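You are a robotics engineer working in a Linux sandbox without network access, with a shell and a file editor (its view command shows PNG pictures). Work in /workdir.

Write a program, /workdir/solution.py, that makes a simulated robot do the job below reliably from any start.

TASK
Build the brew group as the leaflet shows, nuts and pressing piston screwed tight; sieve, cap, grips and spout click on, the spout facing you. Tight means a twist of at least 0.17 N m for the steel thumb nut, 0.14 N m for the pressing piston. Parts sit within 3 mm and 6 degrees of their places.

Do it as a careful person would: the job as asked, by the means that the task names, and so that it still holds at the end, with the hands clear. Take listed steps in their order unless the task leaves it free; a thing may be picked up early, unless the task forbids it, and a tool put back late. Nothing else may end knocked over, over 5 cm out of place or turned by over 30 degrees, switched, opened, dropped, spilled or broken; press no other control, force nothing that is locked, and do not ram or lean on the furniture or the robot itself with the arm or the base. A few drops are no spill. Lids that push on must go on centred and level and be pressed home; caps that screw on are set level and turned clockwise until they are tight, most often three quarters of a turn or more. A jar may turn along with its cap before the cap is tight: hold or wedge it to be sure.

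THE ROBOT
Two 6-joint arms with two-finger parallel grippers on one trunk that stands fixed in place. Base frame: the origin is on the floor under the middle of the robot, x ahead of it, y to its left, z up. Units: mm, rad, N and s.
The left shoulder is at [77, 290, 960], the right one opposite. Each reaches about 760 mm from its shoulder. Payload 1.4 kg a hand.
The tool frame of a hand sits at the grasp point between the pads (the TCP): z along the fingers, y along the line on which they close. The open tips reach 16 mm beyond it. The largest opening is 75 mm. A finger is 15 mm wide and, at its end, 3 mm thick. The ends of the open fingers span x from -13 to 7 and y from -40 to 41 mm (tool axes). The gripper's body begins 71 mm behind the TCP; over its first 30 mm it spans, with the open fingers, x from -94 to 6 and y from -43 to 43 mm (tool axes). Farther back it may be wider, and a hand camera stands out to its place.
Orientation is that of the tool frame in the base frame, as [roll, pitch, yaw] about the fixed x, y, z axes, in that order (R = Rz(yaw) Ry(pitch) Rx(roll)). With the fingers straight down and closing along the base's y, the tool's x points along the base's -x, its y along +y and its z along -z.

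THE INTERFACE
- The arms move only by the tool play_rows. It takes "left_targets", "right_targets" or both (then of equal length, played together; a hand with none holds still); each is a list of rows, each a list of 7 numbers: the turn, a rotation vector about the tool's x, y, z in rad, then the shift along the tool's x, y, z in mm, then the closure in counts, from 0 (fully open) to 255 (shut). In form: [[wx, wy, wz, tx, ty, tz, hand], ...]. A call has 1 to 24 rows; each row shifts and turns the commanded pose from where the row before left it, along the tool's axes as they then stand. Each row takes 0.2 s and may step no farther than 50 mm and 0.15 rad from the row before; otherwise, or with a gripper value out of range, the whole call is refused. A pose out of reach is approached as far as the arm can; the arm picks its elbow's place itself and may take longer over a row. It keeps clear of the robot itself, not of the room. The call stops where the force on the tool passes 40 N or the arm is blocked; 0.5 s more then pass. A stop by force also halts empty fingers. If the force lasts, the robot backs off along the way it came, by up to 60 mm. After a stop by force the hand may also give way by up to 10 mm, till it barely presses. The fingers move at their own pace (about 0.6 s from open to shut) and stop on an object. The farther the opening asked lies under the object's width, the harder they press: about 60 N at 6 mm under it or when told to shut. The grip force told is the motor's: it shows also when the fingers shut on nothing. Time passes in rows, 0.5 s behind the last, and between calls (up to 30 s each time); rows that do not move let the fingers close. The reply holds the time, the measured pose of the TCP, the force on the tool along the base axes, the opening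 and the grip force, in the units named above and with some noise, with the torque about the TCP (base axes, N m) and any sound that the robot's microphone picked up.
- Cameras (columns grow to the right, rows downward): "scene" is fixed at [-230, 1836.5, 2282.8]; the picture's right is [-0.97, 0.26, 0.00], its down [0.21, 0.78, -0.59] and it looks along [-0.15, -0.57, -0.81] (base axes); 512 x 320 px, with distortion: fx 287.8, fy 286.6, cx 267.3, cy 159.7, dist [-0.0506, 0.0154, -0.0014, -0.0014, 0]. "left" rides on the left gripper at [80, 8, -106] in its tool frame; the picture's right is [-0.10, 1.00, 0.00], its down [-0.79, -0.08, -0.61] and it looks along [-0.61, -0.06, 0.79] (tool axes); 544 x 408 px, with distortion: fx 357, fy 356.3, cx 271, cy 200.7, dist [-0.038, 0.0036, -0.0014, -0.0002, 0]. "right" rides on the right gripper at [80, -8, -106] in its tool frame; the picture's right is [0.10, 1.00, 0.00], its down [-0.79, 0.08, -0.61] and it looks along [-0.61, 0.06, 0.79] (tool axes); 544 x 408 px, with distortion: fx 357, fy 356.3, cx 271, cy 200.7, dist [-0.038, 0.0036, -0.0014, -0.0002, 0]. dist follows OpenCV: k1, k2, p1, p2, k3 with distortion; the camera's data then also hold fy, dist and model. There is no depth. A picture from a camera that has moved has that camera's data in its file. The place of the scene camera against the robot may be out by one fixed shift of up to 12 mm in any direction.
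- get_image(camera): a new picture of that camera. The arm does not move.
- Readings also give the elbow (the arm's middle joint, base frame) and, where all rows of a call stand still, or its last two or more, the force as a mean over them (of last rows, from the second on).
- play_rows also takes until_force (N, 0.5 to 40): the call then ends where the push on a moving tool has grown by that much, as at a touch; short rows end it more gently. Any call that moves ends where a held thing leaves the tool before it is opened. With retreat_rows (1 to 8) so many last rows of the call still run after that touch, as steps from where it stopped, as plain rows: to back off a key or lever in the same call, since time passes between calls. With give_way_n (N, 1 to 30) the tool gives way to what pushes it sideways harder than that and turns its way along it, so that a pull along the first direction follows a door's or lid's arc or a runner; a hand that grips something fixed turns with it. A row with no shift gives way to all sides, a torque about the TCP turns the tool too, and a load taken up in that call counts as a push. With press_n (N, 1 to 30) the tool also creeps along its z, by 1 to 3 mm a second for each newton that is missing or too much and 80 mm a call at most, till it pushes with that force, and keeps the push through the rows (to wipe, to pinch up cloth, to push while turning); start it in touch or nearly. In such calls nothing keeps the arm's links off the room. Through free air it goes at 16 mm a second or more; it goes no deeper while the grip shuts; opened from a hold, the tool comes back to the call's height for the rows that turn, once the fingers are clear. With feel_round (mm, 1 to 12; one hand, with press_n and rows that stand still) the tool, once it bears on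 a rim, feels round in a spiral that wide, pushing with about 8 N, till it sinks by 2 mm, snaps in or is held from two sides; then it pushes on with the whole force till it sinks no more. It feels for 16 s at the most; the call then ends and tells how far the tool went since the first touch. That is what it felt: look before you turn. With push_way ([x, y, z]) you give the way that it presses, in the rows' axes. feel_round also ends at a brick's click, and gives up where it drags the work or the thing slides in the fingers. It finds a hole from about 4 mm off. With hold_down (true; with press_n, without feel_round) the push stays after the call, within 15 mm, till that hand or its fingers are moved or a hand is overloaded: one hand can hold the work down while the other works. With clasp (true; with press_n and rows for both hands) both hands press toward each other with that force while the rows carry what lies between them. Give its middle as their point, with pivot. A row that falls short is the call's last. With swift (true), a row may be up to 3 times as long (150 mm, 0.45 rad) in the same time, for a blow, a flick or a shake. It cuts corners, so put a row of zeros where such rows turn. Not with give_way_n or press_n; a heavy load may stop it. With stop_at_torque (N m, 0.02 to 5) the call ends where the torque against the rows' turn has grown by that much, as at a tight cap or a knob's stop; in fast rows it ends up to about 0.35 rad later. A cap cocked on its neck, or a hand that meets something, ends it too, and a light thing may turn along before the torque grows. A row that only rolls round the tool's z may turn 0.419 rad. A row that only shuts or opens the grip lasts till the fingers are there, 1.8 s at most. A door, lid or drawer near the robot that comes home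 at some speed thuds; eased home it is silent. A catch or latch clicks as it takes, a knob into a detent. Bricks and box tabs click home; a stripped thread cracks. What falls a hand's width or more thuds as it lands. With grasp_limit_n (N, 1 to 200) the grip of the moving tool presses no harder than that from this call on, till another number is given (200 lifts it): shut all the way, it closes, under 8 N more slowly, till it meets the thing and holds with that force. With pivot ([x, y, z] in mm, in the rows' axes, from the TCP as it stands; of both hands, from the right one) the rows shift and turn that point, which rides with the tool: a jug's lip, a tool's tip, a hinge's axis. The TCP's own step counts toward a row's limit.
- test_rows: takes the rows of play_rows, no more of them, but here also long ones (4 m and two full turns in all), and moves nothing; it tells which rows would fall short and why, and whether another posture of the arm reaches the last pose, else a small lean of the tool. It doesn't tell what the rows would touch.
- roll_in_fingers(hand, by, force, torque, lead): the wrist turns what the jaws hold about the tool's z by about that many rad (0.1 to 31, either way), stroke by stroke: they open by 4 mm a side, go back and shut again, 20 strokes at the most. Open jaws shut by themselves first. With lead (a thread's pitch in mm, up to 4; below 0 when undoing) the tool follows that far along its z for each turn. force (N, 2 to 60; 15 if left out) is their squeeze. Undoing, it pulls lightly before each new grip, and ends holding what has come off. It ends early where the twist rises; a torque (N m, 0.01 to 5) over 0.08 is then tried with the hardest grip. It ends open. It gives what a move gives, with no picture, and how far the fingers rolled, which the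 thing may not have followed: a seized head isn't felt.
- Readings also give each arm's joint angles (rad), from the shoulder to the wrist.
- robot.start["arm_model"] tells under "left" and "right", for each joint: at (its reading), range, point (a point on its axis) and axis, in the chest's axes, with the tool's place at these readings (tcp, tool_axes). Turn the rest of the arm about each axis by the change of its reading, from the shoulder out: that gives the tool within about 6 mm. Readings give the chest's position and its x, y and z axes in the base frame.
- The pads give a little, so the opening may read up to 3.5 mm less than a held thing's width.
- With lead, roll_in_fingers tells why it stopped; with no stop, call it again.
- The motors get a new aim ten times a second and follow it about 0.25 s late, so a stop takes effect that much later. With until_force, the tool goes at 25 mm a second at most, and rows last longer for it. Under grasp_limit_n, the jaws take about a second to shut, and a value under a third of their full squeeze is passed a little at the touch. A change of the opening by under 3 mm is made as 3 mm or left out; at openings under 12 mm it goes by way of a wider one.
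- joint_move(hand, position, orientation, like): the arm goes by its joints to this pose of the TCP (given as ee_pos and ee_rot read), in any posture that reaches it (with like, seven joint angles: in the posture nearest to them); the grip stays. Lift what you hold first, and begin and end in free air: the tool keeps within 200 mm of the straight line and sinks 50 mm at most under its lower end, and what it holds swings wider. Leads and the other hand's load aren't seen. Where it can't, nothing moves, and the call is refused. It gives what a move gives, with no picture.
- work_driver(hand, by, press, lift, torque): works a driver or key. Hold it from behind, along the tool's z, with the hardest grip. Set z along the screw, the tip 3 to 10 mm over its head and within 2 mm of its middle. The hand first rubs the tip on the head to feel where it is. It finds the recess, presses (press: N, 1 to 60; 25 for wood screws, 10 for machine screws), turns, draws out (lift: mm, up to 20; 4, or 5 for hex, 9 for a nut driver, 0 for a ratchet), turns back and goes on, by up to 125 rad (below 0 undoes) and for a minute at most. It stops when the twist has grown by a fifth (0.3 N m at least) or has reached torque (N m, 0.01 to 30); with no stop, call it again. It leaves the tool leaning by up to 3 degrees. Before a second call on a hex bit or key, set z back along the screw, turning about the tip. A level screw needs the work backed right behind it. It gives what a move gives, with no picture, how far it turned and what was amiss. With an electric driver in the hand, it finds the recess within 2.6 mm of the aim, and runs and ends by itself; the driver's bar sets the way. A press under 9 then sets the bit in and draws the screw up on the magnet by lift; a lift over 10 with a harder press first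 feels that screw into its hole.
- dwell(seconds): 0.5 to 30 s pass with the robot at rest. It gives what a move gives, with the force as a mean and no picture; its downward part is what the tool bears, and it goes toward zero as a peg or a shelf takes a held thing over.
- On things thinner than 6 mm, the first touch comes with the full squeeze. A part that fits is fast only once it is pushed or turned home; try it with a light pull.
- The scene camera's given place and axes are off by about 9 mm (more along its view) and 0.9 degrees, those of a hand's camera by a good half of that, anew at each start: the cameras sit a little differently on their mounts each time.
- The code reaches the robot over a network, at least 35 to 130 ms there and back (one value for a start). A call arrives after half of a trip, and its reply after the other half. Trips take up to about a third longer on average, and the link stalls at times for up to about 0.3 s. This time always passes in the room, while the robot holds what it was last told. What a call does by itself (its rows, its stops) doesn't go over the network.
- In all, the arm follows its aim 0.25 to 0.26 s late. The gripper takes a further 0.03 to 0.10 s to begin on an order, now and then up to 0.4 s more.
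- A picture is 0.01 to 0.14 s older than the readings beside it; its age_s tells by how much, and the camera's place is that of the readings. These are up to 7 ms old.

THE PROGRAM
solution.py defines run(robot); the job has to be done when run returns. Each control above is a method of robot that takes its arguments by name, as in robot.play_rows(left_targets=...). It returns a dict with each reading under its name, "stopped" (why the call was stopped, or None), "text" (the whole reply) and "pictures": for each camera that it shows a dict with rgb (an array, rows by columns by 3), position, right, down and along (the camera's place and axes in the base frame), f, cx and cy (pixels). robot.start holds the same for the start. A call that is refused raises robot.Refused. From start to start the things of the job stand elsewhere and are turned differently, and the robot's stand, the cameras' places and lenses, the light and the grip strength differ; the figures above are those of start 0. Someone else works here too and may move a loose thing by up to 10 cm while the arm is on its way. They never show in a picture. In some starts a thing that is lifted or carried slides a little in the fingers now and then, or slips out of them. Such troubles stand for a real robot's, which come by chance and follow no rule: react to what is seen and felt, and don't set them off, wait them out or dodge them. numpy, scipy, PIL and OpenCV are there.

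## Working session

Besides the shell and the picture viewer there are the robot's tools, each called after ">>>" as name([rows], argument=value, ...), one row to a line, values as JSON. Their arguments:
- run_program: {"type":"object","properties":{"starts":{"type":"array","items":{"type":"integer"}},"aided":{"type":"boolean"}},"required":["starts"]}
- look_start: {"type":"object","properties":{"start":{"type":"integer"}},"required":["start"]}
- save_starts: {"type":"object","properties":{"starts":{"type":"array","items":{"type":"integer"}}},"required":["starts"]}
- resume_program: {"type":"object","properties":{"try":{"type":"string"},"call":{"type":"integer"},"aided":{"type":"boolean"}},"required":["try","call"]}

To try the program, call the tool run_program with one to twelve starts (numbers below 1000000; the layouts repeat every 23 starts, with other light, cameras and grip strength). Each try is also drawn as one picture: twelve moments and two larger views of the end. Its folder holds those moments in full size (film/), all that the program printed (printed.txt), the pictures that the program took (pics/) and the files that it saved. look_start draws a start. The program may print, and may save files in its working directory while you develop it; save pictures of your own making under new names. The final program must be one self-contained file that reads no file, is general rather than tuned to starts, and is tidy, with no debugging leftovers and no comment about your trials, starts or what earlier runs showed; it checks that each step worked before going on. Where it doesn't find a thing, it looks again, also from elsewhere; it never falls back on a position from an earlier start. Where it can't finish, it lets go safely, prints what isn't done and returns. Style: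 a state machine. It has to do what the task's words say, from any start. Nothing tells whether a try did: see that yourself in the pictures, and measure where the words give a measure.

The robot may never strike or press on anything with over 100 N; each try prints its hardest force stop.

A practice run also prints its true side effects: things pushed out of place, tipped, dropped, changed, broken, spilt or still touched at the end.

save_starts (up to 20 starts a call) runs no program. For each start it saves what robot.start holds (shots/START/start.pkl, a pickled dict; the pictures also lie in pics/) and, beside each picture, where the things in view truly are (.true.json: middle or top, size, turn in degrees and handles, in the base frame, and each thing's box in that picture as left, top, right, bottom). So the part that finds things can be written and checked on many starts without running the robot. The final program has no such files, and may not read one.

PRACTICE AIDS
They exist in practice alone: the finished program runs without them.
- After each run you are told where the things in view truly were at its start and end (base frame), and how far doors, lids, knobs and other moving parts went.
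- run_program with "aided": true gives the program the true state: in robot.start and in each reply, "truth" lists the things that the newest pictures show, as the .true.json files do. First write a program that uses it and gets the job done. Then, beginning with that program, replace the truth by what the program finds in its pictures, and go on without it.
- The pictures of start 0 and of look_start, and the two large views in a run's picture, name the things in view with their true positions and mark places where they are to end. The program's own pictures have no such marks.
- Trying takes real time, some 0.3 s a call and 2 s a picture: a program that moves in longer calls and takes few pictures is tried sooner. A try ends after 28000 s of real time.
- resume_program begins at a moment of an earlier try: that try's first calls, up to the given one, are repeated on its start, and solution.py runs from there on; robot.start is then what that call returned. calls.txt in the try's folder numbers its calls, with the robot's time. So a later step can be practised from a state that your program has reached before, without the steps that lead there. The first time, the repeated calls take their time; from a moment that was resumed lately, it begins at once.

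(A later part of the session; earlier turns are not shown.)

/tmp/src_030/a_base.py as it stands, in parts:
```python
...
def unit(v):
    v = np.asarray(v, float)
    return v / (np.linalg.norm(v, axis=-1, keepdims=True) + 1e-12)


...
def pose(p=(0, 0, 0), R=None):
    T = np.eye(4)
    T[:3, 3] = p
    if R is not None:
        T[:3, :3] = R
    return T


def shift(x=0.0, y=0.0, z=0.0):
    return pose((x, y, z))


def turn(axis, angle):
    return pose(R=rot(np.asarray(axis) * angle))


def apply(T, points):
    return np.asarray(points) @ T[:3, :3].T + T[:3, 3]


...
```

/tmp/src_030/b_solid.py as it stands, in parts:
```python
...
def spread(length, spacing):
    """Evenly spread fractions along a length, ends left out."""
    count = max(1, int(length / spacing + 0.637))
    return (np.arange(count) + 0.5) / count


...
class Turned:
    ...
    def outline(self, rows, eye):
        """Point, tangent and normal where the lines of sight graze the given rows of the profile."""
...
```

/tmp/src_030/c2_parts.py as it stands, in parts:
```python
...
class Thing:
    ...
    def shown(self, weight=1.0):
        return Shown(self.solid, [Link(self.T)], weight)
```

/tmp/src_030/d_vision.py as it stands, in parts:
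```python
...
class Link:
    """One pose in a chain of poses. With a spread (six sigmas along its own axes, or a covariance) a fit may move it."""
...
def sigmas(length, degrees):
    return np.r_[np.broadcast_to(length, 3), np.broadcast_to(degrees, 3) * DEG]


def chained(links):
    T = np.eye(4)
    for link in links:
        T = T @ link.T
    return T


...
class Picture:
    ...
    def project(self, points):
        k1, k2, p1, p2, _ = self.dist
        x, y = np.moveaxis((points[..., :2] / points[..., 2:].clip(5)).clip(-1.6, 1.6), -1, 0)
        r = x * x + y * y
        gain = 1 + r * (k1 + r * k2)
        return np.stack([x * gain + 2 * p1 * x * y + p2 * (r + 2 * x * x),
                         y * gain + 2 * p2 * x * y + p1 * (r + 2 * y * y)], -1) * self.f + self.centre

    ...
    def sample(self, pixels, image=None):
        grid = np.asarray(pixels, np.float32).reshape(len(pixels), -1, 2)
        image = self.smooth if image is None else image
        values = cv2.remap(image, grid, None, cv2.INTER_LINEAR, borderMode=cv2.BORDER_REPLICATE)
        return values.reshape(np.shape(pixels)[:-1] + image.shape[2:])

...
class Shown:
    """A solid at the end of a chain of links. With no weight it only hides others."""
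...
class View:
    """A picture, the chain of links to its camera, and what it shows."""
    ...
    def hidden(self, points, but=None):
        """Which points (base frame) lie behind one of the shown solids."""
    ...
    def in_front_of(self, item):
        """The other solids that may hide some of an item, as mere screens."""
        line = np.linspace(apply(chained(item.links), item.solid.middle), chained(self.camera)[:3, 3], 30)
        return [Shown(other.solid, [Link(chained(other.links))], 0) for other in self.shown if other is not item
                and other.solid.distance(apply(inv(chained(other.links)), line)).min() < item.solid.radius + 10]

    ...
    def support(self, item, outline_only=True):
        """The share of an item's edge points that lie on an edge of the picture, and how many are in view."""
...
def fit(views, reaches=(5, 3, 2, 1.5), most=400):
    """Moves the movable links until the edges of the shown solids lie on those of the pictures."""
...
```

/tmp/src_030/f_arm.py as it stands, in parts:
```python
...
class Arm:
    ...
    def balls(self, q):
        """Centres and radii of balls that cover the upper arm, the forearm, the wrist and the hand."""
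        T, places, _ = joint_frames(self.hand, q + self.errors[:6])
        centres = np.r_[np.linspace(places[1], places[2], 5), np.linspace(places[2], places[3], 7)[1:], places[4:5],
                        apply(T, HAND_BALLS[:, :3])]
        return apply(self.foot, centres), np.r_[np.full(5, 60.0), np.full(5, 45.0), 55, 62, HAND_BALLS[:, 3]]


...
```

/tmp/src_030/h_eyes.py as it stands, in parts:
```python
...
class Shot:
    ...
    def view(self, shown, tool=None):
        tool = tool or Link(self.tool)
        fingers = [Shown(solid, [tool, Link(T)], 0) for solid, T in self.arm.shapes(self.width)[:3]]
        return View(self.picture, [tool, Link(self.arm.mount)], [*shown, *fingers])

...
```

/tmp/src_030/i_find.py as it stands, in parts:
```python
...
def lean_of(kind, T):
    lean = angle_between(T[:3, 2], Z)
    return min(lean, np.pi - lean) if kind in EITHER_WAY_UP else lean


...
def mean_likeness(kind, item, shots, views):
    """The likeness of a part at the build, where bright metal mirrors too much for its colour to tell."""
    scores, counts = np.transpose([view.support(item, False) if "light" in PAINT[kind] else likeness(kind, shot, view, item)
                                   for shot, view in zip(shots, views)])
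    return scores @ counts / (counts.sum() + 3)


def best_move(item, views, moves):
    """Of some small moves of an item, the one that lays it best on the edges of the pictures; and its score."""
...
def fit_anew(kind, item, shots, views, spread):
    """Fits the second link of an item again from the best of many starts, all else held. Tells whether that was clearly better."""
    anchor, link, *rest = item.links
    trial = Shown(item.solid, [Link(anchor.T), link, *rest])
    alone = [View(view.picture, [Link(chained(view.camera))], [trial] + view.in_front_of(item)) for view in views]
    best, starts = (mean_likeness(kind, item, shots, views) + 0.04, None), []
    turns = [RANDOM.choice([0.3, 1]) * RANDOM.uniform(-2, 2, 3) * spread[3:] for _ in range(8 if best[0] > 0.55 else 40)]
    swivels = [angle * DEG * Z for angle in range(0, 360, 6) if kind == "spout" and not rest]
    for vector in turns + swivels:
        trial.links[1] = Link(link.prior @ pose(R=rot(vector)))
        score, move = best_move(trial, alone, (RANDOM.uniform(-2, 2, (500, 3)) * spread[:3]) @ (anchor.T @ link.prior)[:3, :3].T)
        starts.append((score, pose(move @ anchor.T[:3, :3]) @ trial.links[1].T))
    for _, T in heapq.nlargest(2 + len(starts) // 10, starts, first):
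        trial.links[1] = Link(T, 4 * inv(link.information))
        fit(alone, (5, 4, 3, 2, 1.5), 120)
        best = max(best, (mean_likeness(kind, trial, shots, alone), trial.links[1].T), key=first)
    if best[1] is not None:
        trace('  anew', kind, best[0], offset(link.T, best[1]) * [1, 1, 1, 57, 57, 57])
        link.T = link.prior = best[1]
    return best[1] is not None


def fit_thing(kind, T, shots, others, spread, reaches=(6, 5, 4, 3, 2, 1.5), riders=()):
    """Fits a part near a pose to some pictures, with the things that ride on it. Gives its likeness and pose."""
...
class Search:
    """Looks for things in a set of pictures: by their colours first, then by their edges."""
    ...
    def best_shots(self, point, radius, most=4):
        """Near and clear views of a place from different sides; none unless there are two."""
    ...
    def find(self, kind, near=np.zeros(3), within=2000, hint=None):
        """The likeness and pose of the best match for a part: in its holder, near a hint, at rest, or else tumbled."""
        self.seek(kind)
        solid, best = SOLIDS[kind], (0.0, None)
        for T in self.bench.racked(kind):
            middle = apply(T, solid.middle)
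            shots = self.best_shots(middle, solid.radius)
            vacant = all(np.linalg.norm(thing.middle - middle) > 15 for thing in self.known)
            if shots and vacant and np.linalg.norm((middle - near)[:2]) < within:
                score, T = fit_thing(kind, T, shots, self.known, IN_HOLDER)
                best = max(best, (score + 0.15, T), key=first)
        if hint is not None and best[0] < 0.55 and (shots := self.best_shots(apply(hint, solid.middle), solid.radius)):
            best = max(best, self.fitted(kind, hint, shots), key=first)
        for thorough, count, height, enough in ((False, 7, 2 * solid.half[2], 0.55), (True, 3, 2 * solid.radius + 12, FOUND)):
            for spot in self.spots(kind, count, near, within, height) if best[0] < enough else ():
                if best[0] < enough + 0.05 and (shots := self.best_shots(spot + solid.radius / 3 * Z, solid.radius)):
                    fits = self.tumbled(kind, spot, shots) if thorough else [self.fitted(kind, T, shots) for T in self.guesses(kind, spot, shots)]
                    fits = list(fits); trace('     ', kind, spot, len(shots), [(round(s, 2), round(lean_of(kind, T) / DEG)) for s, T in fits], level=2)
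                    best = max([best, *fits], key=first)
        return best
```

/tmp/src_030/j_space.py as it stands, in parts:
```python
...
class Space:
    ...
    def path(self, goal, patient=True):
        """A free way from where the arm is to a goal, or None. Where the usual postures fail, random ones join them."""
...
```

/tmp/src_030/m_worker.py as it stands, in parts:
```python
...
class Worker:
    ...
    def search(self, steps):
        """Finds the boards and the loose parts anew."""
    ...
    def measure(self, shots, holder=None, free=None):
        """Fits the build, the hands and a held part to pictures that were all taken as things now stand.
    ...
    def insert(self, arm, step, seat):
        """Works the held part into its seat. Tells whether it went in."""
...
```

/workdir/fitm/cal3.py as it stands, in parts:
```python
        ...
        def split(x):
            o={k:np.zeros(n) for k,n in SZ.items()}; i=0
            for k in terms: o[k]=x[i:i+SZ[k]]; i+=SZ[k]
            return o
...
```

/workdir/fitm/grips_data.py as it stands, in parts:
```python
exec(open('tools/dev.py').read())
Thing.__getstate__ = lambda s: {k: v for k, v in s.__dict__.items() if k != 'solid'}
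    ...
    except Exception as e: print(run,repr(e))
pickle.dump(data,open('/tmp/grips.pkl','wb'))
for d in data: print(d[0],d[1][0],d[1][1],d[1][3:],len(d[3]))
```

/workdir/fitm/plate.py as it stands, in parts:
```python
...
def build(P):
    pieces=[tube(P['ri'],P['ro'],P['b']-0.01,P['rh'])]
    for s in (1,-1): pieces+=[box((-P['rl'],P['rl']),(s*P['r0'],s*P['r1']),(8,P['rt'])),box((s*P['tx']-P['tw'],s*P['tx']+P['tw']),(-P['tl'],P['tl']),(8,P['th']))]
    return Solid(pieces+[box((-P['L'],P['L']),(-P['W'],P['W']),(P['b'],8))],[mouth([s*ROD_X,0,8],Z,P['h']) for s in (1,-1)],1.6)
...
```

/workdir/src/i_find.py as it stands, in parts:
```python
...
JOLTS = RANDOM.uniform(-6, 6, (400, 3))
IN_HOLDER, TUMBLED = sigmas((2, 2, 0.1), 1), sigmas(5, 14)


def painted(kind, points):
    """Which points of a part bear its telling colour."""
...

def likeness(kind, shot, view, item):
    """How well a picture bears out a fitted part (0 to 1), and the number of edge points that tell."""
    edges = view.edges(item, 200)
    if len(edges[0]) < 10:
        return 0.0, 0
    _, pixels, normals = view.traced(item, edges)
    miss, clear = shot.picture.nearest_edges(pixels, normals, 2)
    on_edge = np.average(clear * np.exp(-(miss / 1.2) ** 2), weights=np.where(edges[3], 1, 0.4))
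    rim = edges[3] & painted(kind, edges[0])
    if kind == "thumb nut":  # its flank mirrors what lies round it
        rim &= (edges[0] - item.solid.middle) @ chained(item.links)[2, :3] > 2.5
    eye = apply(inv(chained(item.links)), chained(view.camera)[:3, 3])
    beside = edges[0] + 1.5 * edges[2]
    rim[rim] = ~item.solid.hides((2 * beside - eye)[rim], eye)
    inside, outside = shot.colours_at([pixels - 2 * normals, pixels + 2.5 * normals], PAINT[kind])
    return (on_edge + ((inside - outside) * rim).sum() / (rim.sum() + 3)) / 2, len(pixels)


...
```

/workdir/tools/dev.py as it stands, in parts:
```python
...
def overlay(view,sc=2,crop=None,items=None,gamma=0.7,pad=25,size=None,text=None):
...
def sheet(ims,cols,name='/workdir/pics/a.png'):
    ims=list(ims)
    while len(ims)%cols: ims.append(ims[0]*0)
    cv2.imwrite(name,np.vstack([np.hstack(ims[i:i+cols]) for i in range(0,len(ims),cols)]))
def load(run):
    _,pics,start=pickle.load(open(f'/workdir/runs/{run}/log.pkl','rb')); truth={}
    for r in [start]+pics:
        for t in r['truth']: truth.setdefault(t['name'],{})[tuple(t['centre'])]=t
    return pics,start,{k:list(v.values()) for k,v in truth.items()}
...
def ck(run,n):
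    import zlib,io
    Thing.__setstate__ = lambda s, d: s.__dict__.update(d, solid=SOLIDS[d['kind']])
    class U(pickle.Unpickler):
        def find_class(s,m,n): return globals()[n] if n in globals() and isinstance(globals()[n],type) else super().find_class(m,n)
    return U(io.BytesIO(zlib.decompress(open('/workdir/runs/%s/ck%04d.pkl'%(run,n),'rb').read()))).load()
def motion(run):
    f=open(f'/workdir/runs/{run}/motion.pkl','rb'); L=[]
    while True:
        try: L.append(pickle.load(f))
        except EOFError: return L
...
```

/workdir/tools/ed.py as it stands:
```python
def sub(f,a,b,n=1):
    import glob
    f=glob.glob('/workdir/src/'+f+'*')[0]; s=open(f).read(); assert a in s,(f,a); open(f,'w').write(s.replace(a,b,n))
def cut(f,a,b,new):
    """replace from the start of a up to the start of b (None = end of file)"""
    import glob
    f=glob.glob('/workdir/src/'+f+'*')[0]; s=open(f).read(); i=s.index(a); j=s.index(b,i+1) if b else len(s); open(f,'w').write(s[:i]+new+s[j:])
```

```bash
cd /workdir; python3 - <<'E'
import sys; sys.path.insert(0,'tools')
from ed import *
sub('i_find','''def likeness(kind, shot, view, item):''','''def grip_marks(view, item):
    """How well a picture shows a fitted grip's dark groove and slot: nothing else tells its four long sides apart."""
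    T, camera = chained(item.links), chained(view.camera)
    points, outward, aside = GRIP_MARKS.transpose(1, 0, 2)
    facing = (unit(apply(inv(T), camera[:3, 3]) - points) * outward).sum(1).clip(0.2) - 0.2
    lines = points[:, None] + np.multiply.outer([-1, 1, -0.25, 0, 0.25], aside).transpose(1, 0, 2)
    red = view.picture.sample(view.picture.project(apply(inv(camera) @ T, lines)))[..., 0] + 15
    facing *= ~view.hidden(apply(T, points + outward), item)
    return (5 - 5 * red[:, 2:].min(1) / red[:, :2].min(1)).clip(0, 1) @ facing / (facing.sum() + 1)


def likeness(kind, shot, view, item):''')
sub('i_find','''IN_HOLDER, TUMBLED = sigmas((2, 2, 0.1), 1), sigmas(5, 14)
''','''IN_HOLDER, TUMBLED = sigmas((2, 2, 0.1), 1), sigmas(5, 14)
GRIP_MARKS = np.array(  # a dark point, the way out of its face, and the way to the bright points on either side
    [((7 * s, y, 8.3), s * X, 2 * Z) for s in (1, -1) for y in range(-12, 13, 3)] + [((0, y, 0), -Z, 5.2 * X) for y in range(-4, 5)])
''')
E
cat > fitm/grips1.py <<'E'
exec(open('tools/dev.py').read())
Thing.__setstate__ = lambda s, d: s.__dict__.update(d, solid=SOLIDS[d['kind']])
data=pickle.load(open('/tmp/grips.pkl','rb')); ims=[]
for run,c,j,S in data:
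    if c[0]!='bench': continue
    for s in S: s.picture.smooth=cv2.GaussianBlur(s.picture.rgb.astype(np.float32),(0,0),0.6)
    w=j.worker; th=min((t for t in w.loose if t.kind=='grip'),key=lambda t:np.linalg.norm(t.middle-c[3])); others=[t for t in w.bench.things if t is not th]
    sc,T=Search(w.bench,S,others).find('grip',th.middle,60,th.T); out=[]
    for k in range(4):
        Tk=T@shift(z=7.3)@turn(Y,k*np.pi/2)@shift(z=-7.3); s2,Tk=fit_thing('grip',Tk,S,others,sigmas(2,4),(4,3,2,1.5))
        it=Thing('grip',Tk).shown(); V=[s.view([it],Link(s.tool,sigmas(.5,.02))) for s in S]; fit(V,(3,2,1.5),160)
        out.append((lean_of('grip',Tk)/DEG,s2,np.mean([grip_marks(v,it) for v in V]),V,it))
    out.sort(key=first); b=max(out,key=lambda o:o[1]+.5*o[2])
    print(run[2:],c[1],c[5],'was',c[4],'now %.0f %.2f |'%(lean_of('grip',T)/DEG,sc),'  '.join('%3.0f %.2f %.2f'%o[:3] for o in out),'->',round(b[0]))
    if 'tilt 0' not in c[5]: ims+=[overlay(v,crop=b[4],pad=12,size=170,text='%d %.0f'%(c[1],b[0])) for v in b[3]]
sheet(ims,10)
E
python3 fitm/grips1.py
```

```text
8_start11 87  tilt 27 was 29 now 26 0.66 |  27 0.67 0.10   78 0.59 0.01  100 0.58 0.00  150 0.57 0.01 -> 27
8_start11 107  tilt 90 was 90 now 0 0.49 |   2 0.51 0.17   83 0.46 0.00   89 0.59 0.50  174 0.43 0.06 -> 89
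8_start11 133  tilt 90 was 0 now 96 0.36 |   4 0.36 0.00   82 0.31 0.05   96 0.41 0.68  168 0.40 0.29 -> 96
8_start11 135  tilt 90 was 90 now 90 0.53 |   4 0.48 0.13   83 0.43 0.00   90 0.57 0.35  178 0.48 0.22 -> 90
8_start11 138  tilt 90 was 0 now 90 0.53 |   2 0.53 0.00   85 0.45 0.01   90 0.58 0.17  178 0.50 0.35 -> 178
8_start11 140  tilt 90 was 0 now 0 0.49 |   2 0.48 0.01   88 0.43 0.00   89 0.52 0.43  177 0.48 0.20 -> 89
8_start12 95  tilt 90 was 0 now 90 0.53 |   6 0.50 0.00   90 0.59 0.58   92 0.49 0.00  179 0.52 0.20 -> 90
8_start15 74  tilt 27 was 27 now 27 0.71 |  27 0.73 0.28   83 0.67 0.03   97 0.67 0.02  153 0.67 0.09 -> 27
8_start19 91 0 tilt 0 was 3 now 0 0.59 |   3 0.58 0.28   87 0.52 0.00   93 0.51 0.01  174 0.51 0.04 -> 3
9_start30 84 0 tilt 0 was 0 now 0 0.56 |   2 0.56 0.02   90 0.52 0.12   92 0.51 0.01  176 0.46 0.03 -> 90
9_start32 71  tilt 24 was 25 now 25 0.69 |  24 0.70 0.07   89 0.61 0.01   93 0.64 0.04  156 0.63 0.10 -> 24
9_start32 1009 0 tilt 0 was 0 now 0 0.67 |   3 0.67 0.24   85 0.62 0.01   94 0.62 0.01  175 0.61 0.02 -> 3
9_start32 1091 0 tilt 0 was 1 now 1 0.56 |   3 0.56 0.03   90 0.52 0.02   93 0.50 0.00  178 0.54 0.00 -> 3
9_start34 90  tilt 27 was 28 now 28 0.59 |  28 0.60 0.05   79 0.54 0.01  105 0.50 0.01  152 0.50 0.00 -> 28
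9_start34 108  tilt 90 was 0 now 0 0.42 |   3 0.44 0.08   84 0.45 0.00   89 0.52 0.44  180 0.45 0.30 -> 89
9_start34 110  tilt 90 was 89 now 90 0.42 |   3 0.44 0.08   89 0.48 0.43   90 0.42 0.00  179 0.41 0.10 -> 89
9_start34 124  tilt 90 was 0 now 0 0.42 |   2 0.44 0.00   86 0.42 0.00   88 0.49 0.03  180 0.42 0.05 -> 88
9_start34 147  tilt 90 was 0 now 0 0.48 |   6 0.50 0.00   90 0.60 0.17   90 0.48 0.00  178 0.50 0.10 -> 90
9_start36 1034 0 tilt 0 was 0 now 0 0.78 |   2 0.79 0.03   89 0.70 0.02   91 0.69 0.00  178 0.73 0.00 -> 2
9_start36 1119 0 tilt 0 was 0 now 0 0.60 |   1 0.61 0.05   90 0.51 0.00   93 0.52 0.00  179 0.55 0.00 -> 1
9_start36 1137 0 tilt 0 was 0 now 0 0.76 |   3 0.76 0.02   90 0.68 0.00   92 0.67 0.00  178 0.73 0.00 -> 3
9_start39 1021 0 tilt 0 was 0 now 0 0.63 |   2 0.62 0.01   90 0.59 0.02   92 0.57 0.00  176 0.61 0.00 -> 2
9_start39 1052 0 tilt 0 was 2 now 2 0.76 |   2 0.75 0.04   89 0.66 0.02   93 0.65 0.02  178 0.72 0.00 -> 2
9_start42 89 0 tilt 0 was 2 now 2 0.64 |   3 0.64 0.00   90 0.59 0.01   91 0.59 0.01  179 0.62 0.13 -> 179
9_start42 1139 0 tilt 0 was 1 now 1 0.67 |   3 0.67 0.00   90 0.62 0.02   91 0.60 0.00  177 0.65 0.00 -> 3
9_start42 1207  tilt 23 was 21 now 21 0.50 |  21 0.51 0.15   82 0.43 0.00   99 0.50 0.01  156 0.43 0.00 -> 21
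9_start42 1225 0 tilt 0 was 0 now 0 0.68 |   2 0.69 0.07   89 0.64 0.00   92 0.64 0.01  178 0.66 0.00 -> 2
0_start23 69  tilt 21 was 20 now 20 0.71 |  21 0.71 0.18   77 0.63 0.01  105 0.59 0.01  159 0.63 0.01 -> 21
0_start26 905 no truth was 8 now 8 0.56 |   8 0.56 0.00   87 0.58 0.22   96 0.53 0.00  173 0.59 0.17 -> 87
0_start26 936 no truth was 0 now 0 0.62 |   5 0.64 0.00   87 0.66 0.14   92 0.60 0.01  176 0.65 0.22 -> 176
0_start26 1053 no truth was 0 now 0 0.70 |   2 0.70 0.07   90 0.75 0.63   92 0.65 0.00  179 0.70 0.22 -> 90
0_start26 1079 no truth was 1 now 1 0.68 |   1 0.69 0.01   88 0.68 0.00   90 0.78 0.51  179 0.74 0.26 -> 90
0_start28 73  tilt 21 was 22 now 22 0.64 |  23 0.65 0.03   89 0.60 0.05   93 0.62 0.02  157 0.61 0.04 -> 23
0_start28 968 0 tilt 0 was 2 now 2 0.68 |   3 0.68 0.03   88 0.64 0.01   93 0.64 0.02  177 0.66 0.00 -> 3
0_start28 996 0 tilt 0 was 1 now 1 0.68 |   2 0.69 0.01   89 0.61 0.03   92 0.60 0.04  178 0.66 0.13 -> 178
0_start29 884 0 tilt 0 was 0 now 0 0.56 |   1 0.57 0.03   89 0.48 0.00   90 0.53 0.10  176 0.52 0.00 -> 1
0_start29 910 0 tilt 0 was 0 now 0 0.72 |   2 0.73 0.21   87 0.67 0.00   93 0.67 0.01  178 0.67 0.00 -> 2
0_start31 101 0 tilt 0 was 0 now 0 0.69 |   2 0.70 0.05   88 0.55 0.01   93 0.57 0.02  179 0.67 0.02 -> 2
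0_start31 935  tilt 90 was 0 now 0 0.61 |   1 0.63 0.00   88 0.63 0.00   89 0.72 0.47  179 0.65 0.14 -> 89
0_start31 963  tilt 90 was 90 now 90 0.70 |   3 0.69 0.00   87 0.62 0.00   92 0.75 0.82  174 0.68 0.40 -> 92
0_start31 977 0 tilt 0 was 0 now 0 0.81 |   2 0.83 0.15   88 0.70 0.01   92 0.70 0.02  177 0.77 0.13 -> 2
0_start31 1003 0 tilt 0 was 12 now 12 0.62 |   1 0.79 0.11   91 0.67 0.00   98 0.60 0.01  175 0.66 0.00 -> 1
0_start31 1035 0 tilt 0 was 2 now 2 0.79 |   2 0.79 0.08   88 0.68 0.00   93 0.67 0.02  176 0.72 0.01 -> 2
0_start31 1063 0 tilt 0 was 0 now 0 0.59 |   2 0.62 0.00   90 0.56 0.00   92 0.54 0.01  178 0.61 0.00 -> 2
0_start37 885 0 tilt 0 was 0 now 0 0.74 |   1 0.74 0.01   91 0.67 0.01   92 0.65 0.01  179 0.68 0.06 -> 1
0_start37 936 0 tilt 0 was 0 now 0 0.79 |   2 0.79 0.02   89 0.73 0.00   93 0.72 0.01  176 0.73 0.08 -> 2
0_start53 72 0 tilt 0 was 0 now 0 0.59 |   3 0.61 0.00   86 0.56 0.01   95 0.54 0.18  177 0.59 0.06 -> 95
0_start57 91  tilt 27 was 28 now 28 0.59 |  27 0.60 0.02   76 0.51 0.01  106 0.52 0.00  152 0.52 0.00 -> 27
0_start57 111  tilt 90 was 89 now 96 0.51 |   3 0.50 0.01   83 0.45 0.00   90 0.60 0.41  179 0.53 0.16 -> 90
0_start57 137  tilt 90 was 89 now 89 0.53 |   1 0.52 0.01   84 0.44 0.00   89 0.61 0.33  180 0.53 0.12 -> 89
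```

View /workdir/pics/a.png

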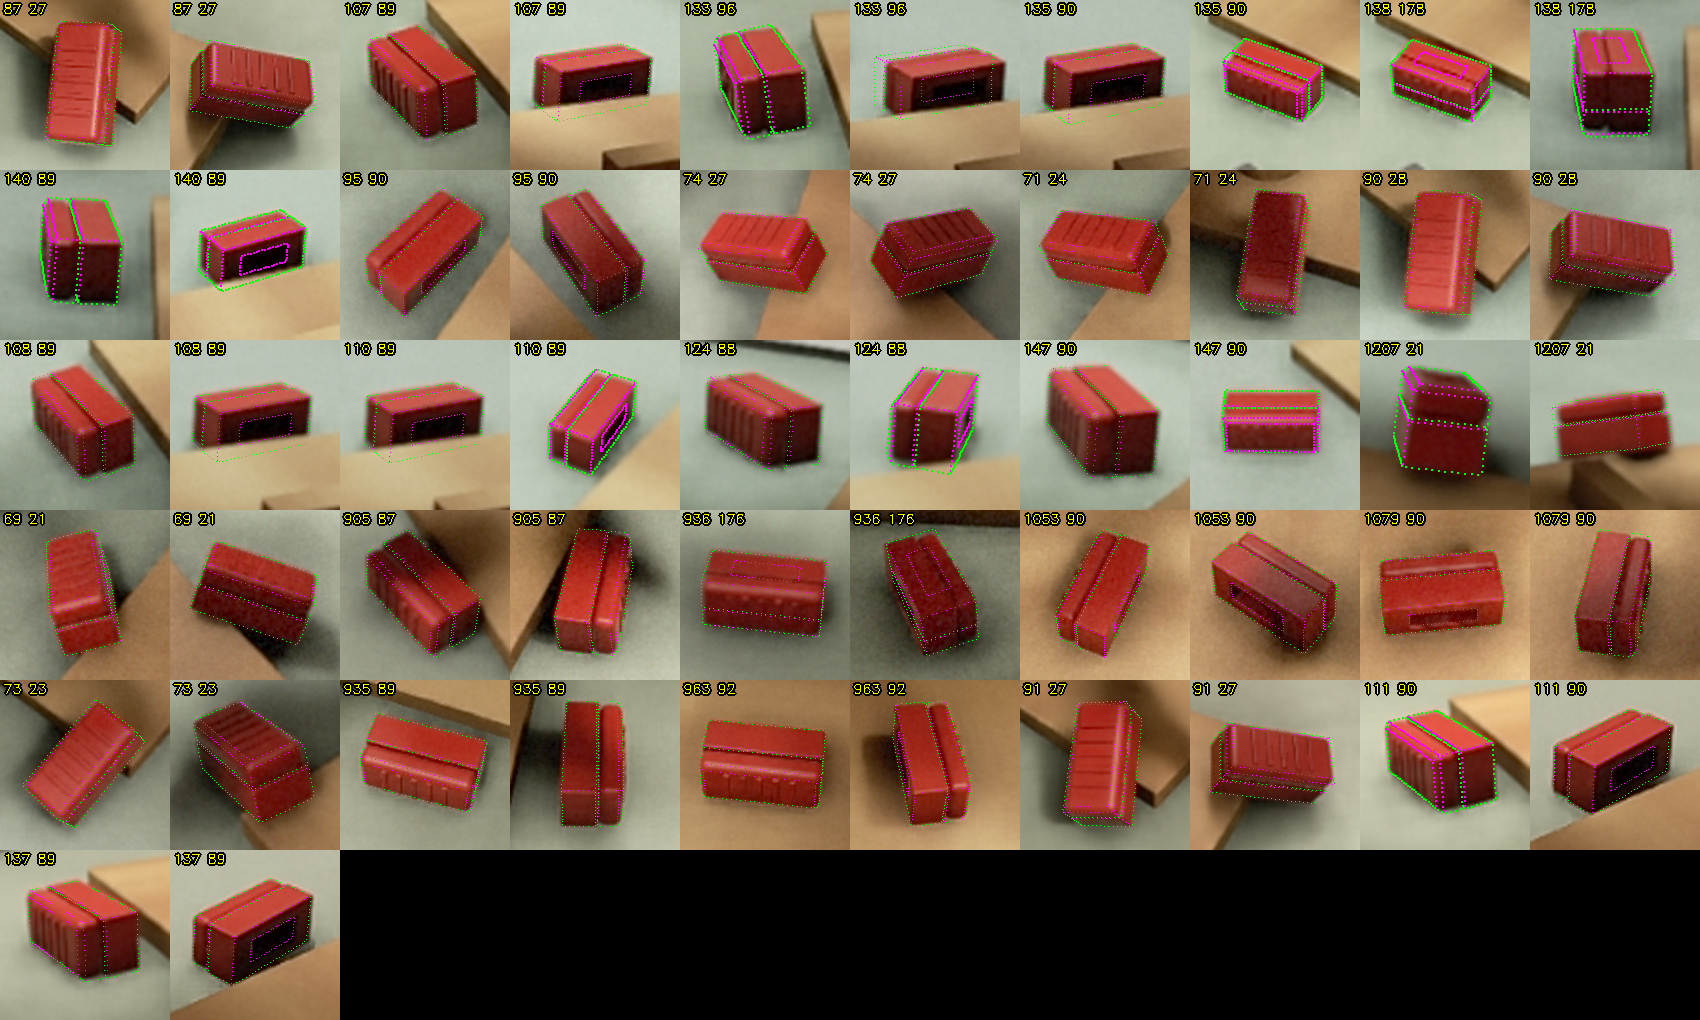

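```bash
cd /workdir; sed -n 150,216p src/d_vision.py | grep -A16 "def support"; cat > fitm/grips2.py <<'E'
exec(open('tools/dev.py').read())
Thing.__setstate__ = lambda s, d: s.__dict__.update(d, solid=SOLIDS[d['kind']])
data=pickle.load(open('/tmp/grips.pkl','rb')); ims=[]; VERBOSE=0
def trace_views(*a): pass
def fit_anew(kind,item,shots,views,spread):
    anchor,link,rest=item.links; out=[]
    trial=Shown(item.solid,[Link(anchor.T),link,rest])
    alone=[View(v.picture,[Link(chained(v.camera))],[trial]+v.in_front_of(item)) for v in views]
    for a in (0,90,180,270,20,-20,35,-35,55,-55):
        best=None
        T0=link.prior@rest.T@shift(z=7.3)@turn(Y,a*DEG)@shift(z=-7.3)@inv(rest.T); trial.links[1]=Link(T0)
        _,move=best_move(trial,alone,(RANDOM.uniform(-2,2,(500,3))*spread[:3])@(anchor.T@link.prior)[:3,:3].T)
        for T in (T0,pose(move@anchor.T[:3,:3])@T0):
            trial.links[1]=Link(T,4*inv(link.information)); fit(alone,(5,4,3,2,1.5),120)
            sup,cnt=np.transpose([v.support(trial,False) for v in alone])
            r=(mean_likeness(kind,trial,shots,alone),sup@cnt/(cnt.sum()+3),max(grip_marks(v,trial) for v in alone))
            if best is None or r[0]+r[1]>best[0]+best[1]: best=r
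        out.append(best)
    out=np.array(out); print(tag,'|'.join('%2.0f %2.0f %2.0f'%tuple(100*o) for o in out),' best',[(0,90,180,270,20,-20,35,-35,55,-55)[k] for k in (out[:,0].argmax(),out[:,1].argmax(),(out@[1,1,.3]).argmax())])
    return False
for run,c,j,S in data:
    if c[0]!='hand' or c[1] in (988,1040): continue
    for s in S: s.picture.smooth=cv2.GaussianBlur(s.picture.rgb.astype(np.float32),(0,0),0.6); s.arm.q,s.arm.slack,s.arm.width=s.q,s.slack,s.width
    tag='%s %4d %8s'%(run[2:3]+run[9:],c[1],c[5]); j.worker.measure(S,j.move.arm)
E
python3 fitm/grips2.py
```

```text
    def support(self, item, outline_only=True):
        """The share of an item's edge points that lie on an edge of the picture, and how many are in view."""
        edges = self.edges(item)
        if outline_only:
            edges = [column[edges[3]] for column in edges]
        if len(edges[0]) < 5:
            return 0.0, 0
        _, pixels, normals = self.traced(item, edges)
        miss, clear = self.picture.nearest_edges(pixels, normals, 2)
        return float(np.mean(clear * np.exp(-(miss / 1.2) ** 2))), len(miss)


def chain_columns(links, points, pulls):
    """For each movable link of a chain, how its twist moves the points along their pulls."""
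    T = np.eye(4)
    for link in links:
        T = T @ link.T
932 1024   tilt 0 52 52  0|48 44  4|50 44  7|49 43 23|53 52  0|44 33  0|44 43  0|37 40  0|46 46  0|51 46  4  best [20, 20, 20]
932 1052   tilt 2 52 56  0|47 43  5|46 38 20|50 48 11|53 56  2|45 45 60|37 43  8|35 35  0|37 35  0|47 38  5  best [20, 20, 20]
932 1109   tilt 1 49 55 11|42 38  6|43 42 39|45 43 15|49 54  9|47 52 32|35 40 20|49 43 17|41 46  0|49 45 12  best [0, 0, -20]
932 1157   tilt 2 43 50 23|40 38  0|41 40 15|41 40  7|43 49  8|43 48 74|37 42  7|39 35 52|33 35  0|43 38 52  best [-55, 0, -20]
936 1048   tilt 0 56 53  1|51 39  6|55 47 15|58 52  8|57 53  3|47 43  0|59 60  7|61 52  0|55 47  0|63 56  0  best [-55, 35, 35]
936 1077   tilt 0 52 50 56|43 35  9|47 45  0|47 44  2|49 49 47|41 29 54|32 31  6|40 35  5|37 39  0|38 41  6  best [0, 0, 0]
936 1148   tilt 0 47 49 79|42 40 10|44 43 19|45 43 25|44 45 22|47 49 84|34 45  5|31 43  0|32 43  5|39 37  0  best [0, -20, -20]
939 1036   tilt 0 52 53  0|47 44  2|41 41 26|43 38  5|50 52  0|50 54  0|39 40  0|44 48  3|54 48  0|44 52  3  best [55, -20, 0]
939 1065   tilt 2 35 47 78|31 40 29|30 39 10|30 38  3|35 47 83|36 46 45|20 34  0|24 29  6|27 37  0|28 35  7  best [-20, 20, 20]
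942 1152   tilt 1 41 50  0|35 37 19|38 41 40|43 42 59|40 50  0|41 40  0|42 44  2|35 39  2|42 47  0|46 45  0  best [-55, 0, 270]
942 1192   tilt 1 38 46  0|33 36  3|36 38  6|38 41  2|38 47  0|34 39 58|38 38  0|40 37  2|40 40  0|31 31  4  best [55, 20, -20]
942 1240   tilt 0 36 45 41|32 39  4|32 40  8|32 37  1|36 43 77|36 44 20|24 39 83|19 35  1|25 31  0|27 32  0  best [-20, 0, 20]
026  921 no truth 49 40 38|53 44  1|51 45 24|56 54 72|44 34 20|52 39  9|53 48 62|46 30  3|49 49 47|50 41  0  best [270, 270, 270]
026  951 no truth 33 39 13|29 40  0|32 38  2|54 44 86|46 41  1|30 42  0|44 41  0|43 38  0|53 37  0|37 41  0  best [270, 270, 270]
026 1066 no truth 44 44 11|43 53 73|38 43 13|42 46 18|49 47  3|38 38  0|49 47  2|41 40  0|32 36  0|34 41  0  best [35, 90, 90]
026 1091 no truth 45 39 38|49 53 68|45 42 19|47 47  1|51 46  0|38 30  4|51 47  0|43 31  4|37 34  0|46 33  1  best [35, 90, 90]
028  982   tilt 2 42 51 74|36 39 13|30 36  6|38 40 11|32 39 87|33 32 14|22 39 78|34 31 13|39 44  0|28 28  5  best [0, 0, 0]
028 1010   tilt 0 53 53  2|48 41  0|48 42  7|47 44  0|43 32  0|32 40  5|38 39  0|43 45  4|46 45  0|44 53  4  best [0, 0, 0]
029  896   tilt 0 53 55  0|49 49  0|46 42  1|47 47  8|52 53  0|53 55  5|40 31  0|46 35  0|48 53  0|44 38  4  best [-20, 0, -20]
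029  923   tilt 0 35 44 78|32 42  6|30 40 12|30 38 16|34 41 59|34 42 83|22 40  2|19 32 88|32 41  4|17 30  0  best [0, 0, 0]
031  947  tilt 89 42 42 48|44 46  4|45 46 16|46 54 66|43 40  5|43 43  3|40 36 14|44 39  1|55 54 67|47 44  0  best [55, 270, 55]
031  989   tilt 0 44 51 75|40 39  4|41 41 28|40 37 15|43 49 76|43 49 17|54 50 77|48 44  1|51 48 22|44 42  0  best [35, 0, 35]
031 1018  tilt 12 39 46 56|35 39  4|37 40 31|35 39  5|39 46 62|35 37  4|49 47 61|33 34  1|46 39 10|40 37  0  best [35, 35, 35]
031 1047   tilt 1 43 49 59|40 45 15|38 40 19|36 37 16|42 48 74|43 49 21|49 46  5|44 40 11|51 48 21|40 43  0  best [55, 0, 20]
031 1080   tilt 1 49 55  1|43 44  2|43 43 16|35 48  0|47 54  4|48 56 10|39 39  0|47 38 26|49 43  0|39 39  1  best [55, -20, -20]
037  898   tilt 0 56 58  0|53 48  6|51 45  9|48 45  5|50 49 53|56 59  0|42 48 22|47 49  0|47 48 28|43 34  4  best [0, -20, 20]
037  948   tilt 0 37 46 82|31 37  3|32 41 20|31 36  1|38 50 83|36 46 78|19 31  0|25 42  8|33 39  0|30 35  4  best [20, 20, 20]
```

```bash
cd /workdir; python3 - <<'E'
import sys; sys.path.insert(0,'tools')
from ed import *
s=open('/tmp/src_030/i_find.py').read(); open('src/i_find.py','w').write(s)
sub('i_find','''    """The likeness of a part at the build, where bright metal mirrors too much for its colour to tell."""
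    scores, counts = np.transpose([view.support(item, False) if "light" in PAINT[kind] else likeness(kind, shot, view, item)
                                   for shot, view in zip(shots, views)])
    return scores @ counts / (counts.sum() + 3)
''','''    """The likeness of a part at the build. There the colour tells nothing of bright metal, and little of a grip in the hand's shade."""
    def mean(measures):
        scores, counts = np.transpose(measures)
        return scores @ counts / (counts.sum() + 3)

    by_edges = mean([view.support(item, False) for view in views])
    if "light" in PAINT[kind]:
        return by_edges
    with_colour = mean([likeness(kind, shot, view, item) for shot, view in zip(shots, views)])
    return min(by_edges, 2 * with_colour - 0.2) if kind == "grip" else with_colour
''')
sub('i_find','''    for vector in turns + swivels:
''','''    rolls = [angle * DEG * chained(rest)[:3, 1] for angle in (0, -15, 15, 90, 180, 270)[:6 if rest else 3] if kind == "grip"]
    for vector in rolls or turns + swivels:
''')
sub('i_find','heapq.nlargest(2 + len(starts) // 10, starts, first)','heapq.nlargest(len(rolls) or 2 + len(starts) // 10, starts, first)')
sub('i_find','''                    best = max([best, *fits], key=first)
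        return best
''','''                    best = max([best, *fits], key=first)
        return self.side_up(*best) if kind == "grip" and best[0] > 0.25 else best

    def side_up(self, score, T):
        """Tells which side of a grip is up: all four give much the same outline."""
        middle = SOLIDS["grip"].middle
        shots = self.best_shots(apply(T, middle), SOLIDS["grip"].radius)
        rolled = [T @ pose(middle) @ turn(Y, angle * DEG) @ pose(-middle) for angle in range(0, 360, 90) if shots]
        fits = [fit_thing("grip", start, shots, self.known, sigmas(2, 4), (4, 3, 2, 1.5)) for start in rolled]
        best = max(fits, key=lambda found: found[0] - 0.02 * (found[1][2, 2] < -0.5), default=(score, T))
        return max(score, best[0]), best[1]
''')
E
cat > /tmp/a.py <<'E'
exec(open('tools/dev.py').read())
for run in ['028_start14','029_start34','029_start39','030_start23','030_start37','030_start53','030_start57']:
    L=motion(run); cks=sorted(int(f[-8:-4]) for f in glob.glob(f'runs/{run}/ck*.pkl')); A=ck(run,cks[2]).worker.body.arms; k=0
    for l in open(f'runs/{run}/out.txt'):
        if 'meet the other' in l and (k:=k+1)<3:
            n=int(l.split()[0]); m=[x for x in L if x[0]==n][0]; o=[x for x in L if x[0]<n and x[1]!=m[1]][-1]
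            c,r=A[m[1]].balls(m[5]); c2,r2=A[o[1]].balls(o[5]); D=np.linalg.norm(c[:,None]-c2,axis=2)-r[:,None]-r2
            print(run,n,m[1],m[7][-4:],[(np.unravel_index(i,D.shape),D.ravel()[i].round()) for i in D.ravel().argsort()[:4]],re.search(r'row \d+[^(]*\(',l)[0],len(m[4]),l[-40:-3])
E
python3 /tmp/a.py | sed 's/np.int64//g'; grep -m1 -B3 "head pan" runs/030_start26/out.txt | cut -c1-250;  grep -c "head pan" runs/030_*/out.txt
```

```text
028_start14 221 left ['let_go', 'line', 'follow', 'play'] [((11, 13), 34.0), ((11, 14), 34.0), ((10, 13), 39.0), ((13, 14), 57.0)] row 3 ( 6 her arm; short by 9.0 mm and 0.0 rad)
029_start34 259 right ['insert', 'enter', 'push', 'play'] [((13, 14), 55.0), ((13, 13), 61.0), ((11, 13), 62.0), ((15, 13), 65.0)] row 16 ( 24 r arm; short by 5.0 mm and 0.017 rad)
029_start34 261 right ['insert', 'line', 'follow', 'play'] [((13, 14), 47.0), ((11, 13), 52.0), ((13, 13), 54.0), ((12, 13), 69.0)] row 4 ( 7 r arm; short by 3.0 mm and 0.017 rad)
029_start39 173 left ['let_go', 'line', 'follow', 'play'] [((13, 14), 22.0), ((13, 13), 23.0), ((11, 13), 48.0), ((12, 13), 52.0)] row 2 ( 6  arm; short by 23.0 mm and 0.017 rad)
030_start23 316 right ['aim_at', 'travel', 'follow', 'play'] [((13, 7), 53.0), ((13, 6), 56.0), ((13, 8), 61.0), ((13, 5), 69.0)] row 15 ( 17 her arm; short by 8.0 mm and 0.0 rad)
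030_start23 324 right ['aim_at', 'travel', 'follow', 'play'] [((13, 7), 53.0), ((13, 6), 56.0), ((13, 8), 61.0), ((13, 5), 68.0)] row 15 ( 17 her arm; short by 6.0 mm and 0.0 rad)
030_start37 181 left ['insert', 'line', 'follow', 'play'] [((13, 13), 33.0), ((13, 14), 33.0), ((11, 13), 49.0), ((12, 13), 58.0)] row 4 ( 7 her arm; short by 3.0 mm and 0.0 rad)
030_start37 184 left ['insert', 'insert', 'push', 'play'] [((13, 14), 32.0), ((13, 13), 33.0), ((11, 13), 48.0), ((12, 13), 57.0)] row 5 ( 24  arm; short by 10.0 mm and 0.035 rad)
030_start53 187 left ['insert', 'enter', 'push', 'play'] [((13, 14), 41.0), ((13, 13), 43.0), ((11, 13), 62.0), ((12, 13), 69.0)] row 6 ( 24 r arm; short by 3.0 mm and 0.017 rad)
030_start53 194 left ['insert', 'enter', 'push', 'play'] [((13, 14), 41.0), ((13, 13), 42.0), ((11, 13), 62.0), ((12, 13), 69.0)] row 7 ( 24 r arm; short by 6.0 mm and 0.017 rad)
030_start57 268 right ['let_go', 'line', 'follow', 'play'] [((13, 14), 43.0), ((13, 13), 51.0), ((11, 13), 53.0), ((15, 13), 60.0)] row 2 ( 6  arm; short by 25.0 mm and 0.035 rad)
   0 == survey ejector piston cpu 1 wall 0 pics 0 t 0 rss 111
   2    ! left 2.5 None ['head pan, tilt: [0.272, 0.988]']
runs/030_start23/out.txt:0
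runs/030_start26/out.txt:797
runs/030_start28/out.txt:0
runs/030_start29/out.txt:0
runs/030_start31/out.txt:0
runs/030_start37/out.txt:0
runs/030_start53/out.txt:0
runs/030_start57/out.txt:0
```

```bash
cd /workdir; grep -v -E "settle|head pan| == " runs/030_start53/out.txt | awk '$1>=282 && $1<411' | sed -E 's/scores \[[^]]*, ([0-9.]+)\]/sc \1/; s/cpu.*//; s/shift \[\[.*\]\]//' | cut -c1-170; echo; grep -v -E "settle|head pan| == " runs/030_start31/out.txt | awk '$1>=300 && $1<362' | sed -E 's/scores \[[^]]*, ([0-9.]+)\]/sc \1/; s/cpu.*//; s/shift \[\[.*\]\]//' | cut -c1-170
```

```text
 282   take piston ring left 0.65 [0.03, -0.07, 0.57]
 286   shut 4.2 5.8 0.15 [0.63, -0.97, 0.69, -0.11, 0.35, 0.11]
 292   anew piston ring 0.43 [-3.0, -0.2, 0.3, 0.0, 8.3, 0.2]
 292   sc 0.44 hand [-0.2, -1.0, 1.4, 10.3, 0.1, -0.1]  mine [-1.8, 1.8, 70.6] true [-3.0, 1.0, 72.0] tilt 10 z [804.0, 819.0]
 295   sc 0.42 hand [-0.1, 0.2, 0.5, -1.5, -0.1, 0.1]  mine [-3.2, 1.4, 70.1] true [-4.0, 1.0, 71.0] tilt 2 z [807.0, 815.0]
 298   over 0.35 [0.0, 0.0] [-2.9, -1.2, 7.9, -0.7, 0.6, 0.0]
 299   peck [-1.2, -1.6, 0.3, -0.4, -0.2, 0.3]
 300   stir [-2.9, -3.6, -0.1, -0.3, 0.4, 0.6] 1.5
 303   over 0.69 [0.17, 0.17] [-1.9, -1.5, 5.3, -0.1, 0.4, 0.4]
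 304   peck [-1.3, -2.9, -0.1, -0.1, 0.0, 0.6]
 305   stir [-3.1, -3.2, -1.0, -0.0, 0.5, 0.6] 1.4
 308   over 0.63 [-0.37, -0.24] [-1.7, -1.2, 5.3, 0.3, 0.5, 0.6]
 309   peck [-0.4, -2.2, 0.0, 0.3, 0.0, 0.8]
 310   stir [-4.4, -3.0, -3.4, 0.3, 0.8, 0.8] 1.4
 313   over 0.66 [-1.0, -0.8] [-3.8, -1.6, 6.0, 0.3, 1.2, 0.7]
 314   peck [-2.5, -2.0, -0.6, 0.5, 0.6, 0.8]
 315   stir [-4.3, -2.7, -4.8, 0.5, 1.0, 0.9] 1.1
 320   over 0.34 [-0.37, 0.14] [-3.4, -1.6, 7.9, 0.6, 1.6, 1.0]
 321   peck [-1.5, -1.8, -1.0, 0.9, 0.7, 1.1]
 329   anew piston ring 0.56 [-2.6, -0.8, 11.4, 5.2, -24.8, 11.0]
 329   misfit piston ring 0.56 [1.6, 1.7, 7.0, -15.9, 15.9, 0.5] mine [2.5, 2.2, 58.1] true [2.0, 2.0, 60.0] tilt 23 z [786.0, 813.0]
 335   tamp left 0.33 [-0.71, 0.71, -0.0] [0.71, 0.71, -0.0] [-0.0, -0.0, -1.0] [-1.0, 2.3, -0.9]
 342   misfit piston ring 0.35 [0.5, 2.1, 0.7, 8.2, -6.3, -0.1] mine [0.4, 1.7, 51.8] true [2.0, 3.0, 59.0] tilt 21 z [787.0, 812.0]
 347   tamp left 0.86 [0.8, -0.6, -0.0] [-0.97, -0.26, -0.0] [0.0, 0.0, -1.0] [-1.6, 0.5, -5.6]
 354   anew piston ring 0.62 [3.2, 2.1, 8.8, -19.7, 20.3, 12.4]
 354   misfit piston ring 0.61 [0.9, 1.6, 7.2, -17.0, 12.5, 0.3] mine [1.9, 2.5, 58.0] true [2.0, 3.0, 59.0] tilt 21 z [787.0, 812.0]
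 359   tamp left 0.89 [-0.8, 0.6, -0.0] [0.71, 0.71, -0.0] [-0.0, -0.0, -1.0] [-4.2, 4.6, -11.3]
 366   misfit piston ring 0.31 [-0.5, 0.6, 1.5, 7.0, -3.6, -0.1] mine [-0.3, 0.4, 52.6] true [1.0, 2.0, 59.0] tilt 18 z [787.0, 810.0]
 370   anew piston ring 0.61 [-1.6, 2.1, 8.0, -21.4, 7.7, 10.6]
 370   misfit piston ring 0.63 [0.3, 0.8, 6.0, -17.3, 5.7, 0.0] mine [1.1, 2.1, 57.0] true [1.0, 2.0, 59.0] tilt 18 z [787.0, 810.0]
 375   tamp left 0.7 [-0.95, 0.32, -0.0] [-0.95, 0.25, -0.17] [0.17, -0.04, -0.98] [-2.8, 1.0, -6.3]
 382   misfit piston ring 0.56 [0.0, -0.2, 0.6, -1.4, -0.2, 0.0] mine [0.5, 0.5, 51.7] true [0.0, 0.0, 53.0] tilt 0 z [790.0, 796.0]
 382   plan seat 1.5 left pick10 put10 w38+20 [0. 0. 0.]
 386   take sieve left 0.56 [-0.6, -0.38, 0.76]
 390   shut 36.8 37.8 0.81 [-0.13, -0.53, 0.69, -0.06, -0.12, 0.15]
 397   sc 0.51 hand [-0.1, -1.2, 0.3, -1.0, 0.4, 0.0]  mine [1.0, 0.7, 70.0] true [0.0, 0.0, 71.0] tilt 1 z [807.0, 815.0]
 403   over 0.42 [0.0, -0.0] [2.2, -2.0, 7.6, -1.3, -0.1, 0.2]
 404   peck [0.3, -0.5, -2.6, -0.5, 0.7, 0.2]
 405   push 11.0 1.5 [1.6, 0.7, 0.4, -0.7, 1.0, 0.5]
 406    ! left 924.6 None ['heard: snap']
 406   push 22 0 [1.4, 1.1, -0.8, -0.6, 1.1, 0.6]
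 410   misfit sieve 0.59 [-0.1, -0.3, 0.4, -1.0, -1.0, 0.3] mine [0.1, 0.1, 58.5] true [0.0, 0.0, 60.0] tilt 0 z [796.0, 803.0]

 301   over 0.44 [0.0, -0.0] [-3.7, -1.6, 9.0, 0.8, 0.6, 0.1]
 302   peck [-0.8, -0.4, 0.6, 1.2, -0.6, 0.1]
 303   stir [-2.2, -1.4, -2.6, 1.1, -0.4, 0.1] 1.5
 312   misfit piston ring 0.57 [-0.4, -0.9, 0.4, -1.4, -0.7, 0.0] mine [-0.5, -1.1, 51.7] true [-1.0, -1.0, 53.0] tilt 0 z [790.0, 796.0]
 312   plan seat 1.2 left pick10 put10 w38+20 [0. 0. 0.]
 316   take sieve left 0.51 [-0.57, -0.42, 0.48]
 320   shut 36.8 37.8 0.29 [-0.24, -0.47, -0.18, -0.47, -0.02, 0.08]
 327   sc 0.53 hand [0.04, -0.8, 0.8, -0.76, -0.48, 0.0]  mine [1.0, -1.1, 69.9] true [-0.0, -1.0, 71.0] tilt 0 z [807.0, 814.0]
 329   over 0.44 [0.0, 0.0] [2.0, -2.9, 7.6, -1.0, -1.3, 0.4]
 330   peck [-0.1, 0.1, -1.8, 0.2, -0.7, 0.3]
 331   push 11.0 1.5 [1.8, -0.2, 0.6, -0.1, -0.6, 0.6]
 332   push 22 0 [2.7, 0.3, 0.7, 0.0, -0.7, 0.7]
 333   push 30.8 2 [0.6, -1.7, 0.3, -0.0, -0.5, 0.3]
 337   misfit sieve 0.61 [0.2, 0.2, 1.5, -0.7, -1.5, 0.1] mine [-0.0, -0.0, 59.8] true [0.0, 1.0, 61.0] tilt 0 z [797.0, 804.0]
 342   shut 37.0 37.8 1.4 [0.9, 1.1, 0.1, 0.2, 0.1, -0.2]
 343   push 11.0 1.5 [1.1, 0.1, -0.3, -1.2, 1.1, 0.1]
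 344   push 22 0 [0.9, -0.1, -0.4, -1.2, 1.2, 0.0]
 345   push 30.8 2 [-1.6, -1.5, -1.3, -1.2, 1.5, -0.2]
 349   misfit sieve 0.61 [0.3, 0.1, 1.5, -1.0, -1.0, 0.0] mine [0.3, 0.2, 59.8] true [0.0, 1.0, 61.0] tilt 0 z [797.0, 804.0]
 355   shut 36.8 37.8 0.88 [0.7, -1.0, 2.9, 0.2, 0.5, 0.2]
 356   push 11.0 1.5 [1.1, -2.0, -0.2, -0.6, 1.3, 0.0]
 357    ! left 839.7 None ['heard: snap']
 357   push 22 0 [0.8, -1.5, -1.4, -0.5, 1.5, 0.1]
 361   misfit sieve 0.57 [0.4, 0.1, 0.4, -1.4, -1.8, 0.1] mine [0.3, 0.3, 58.7] true [0.0, 1.0, 60.0] tilt 0 z [796.0, 803.0]
```

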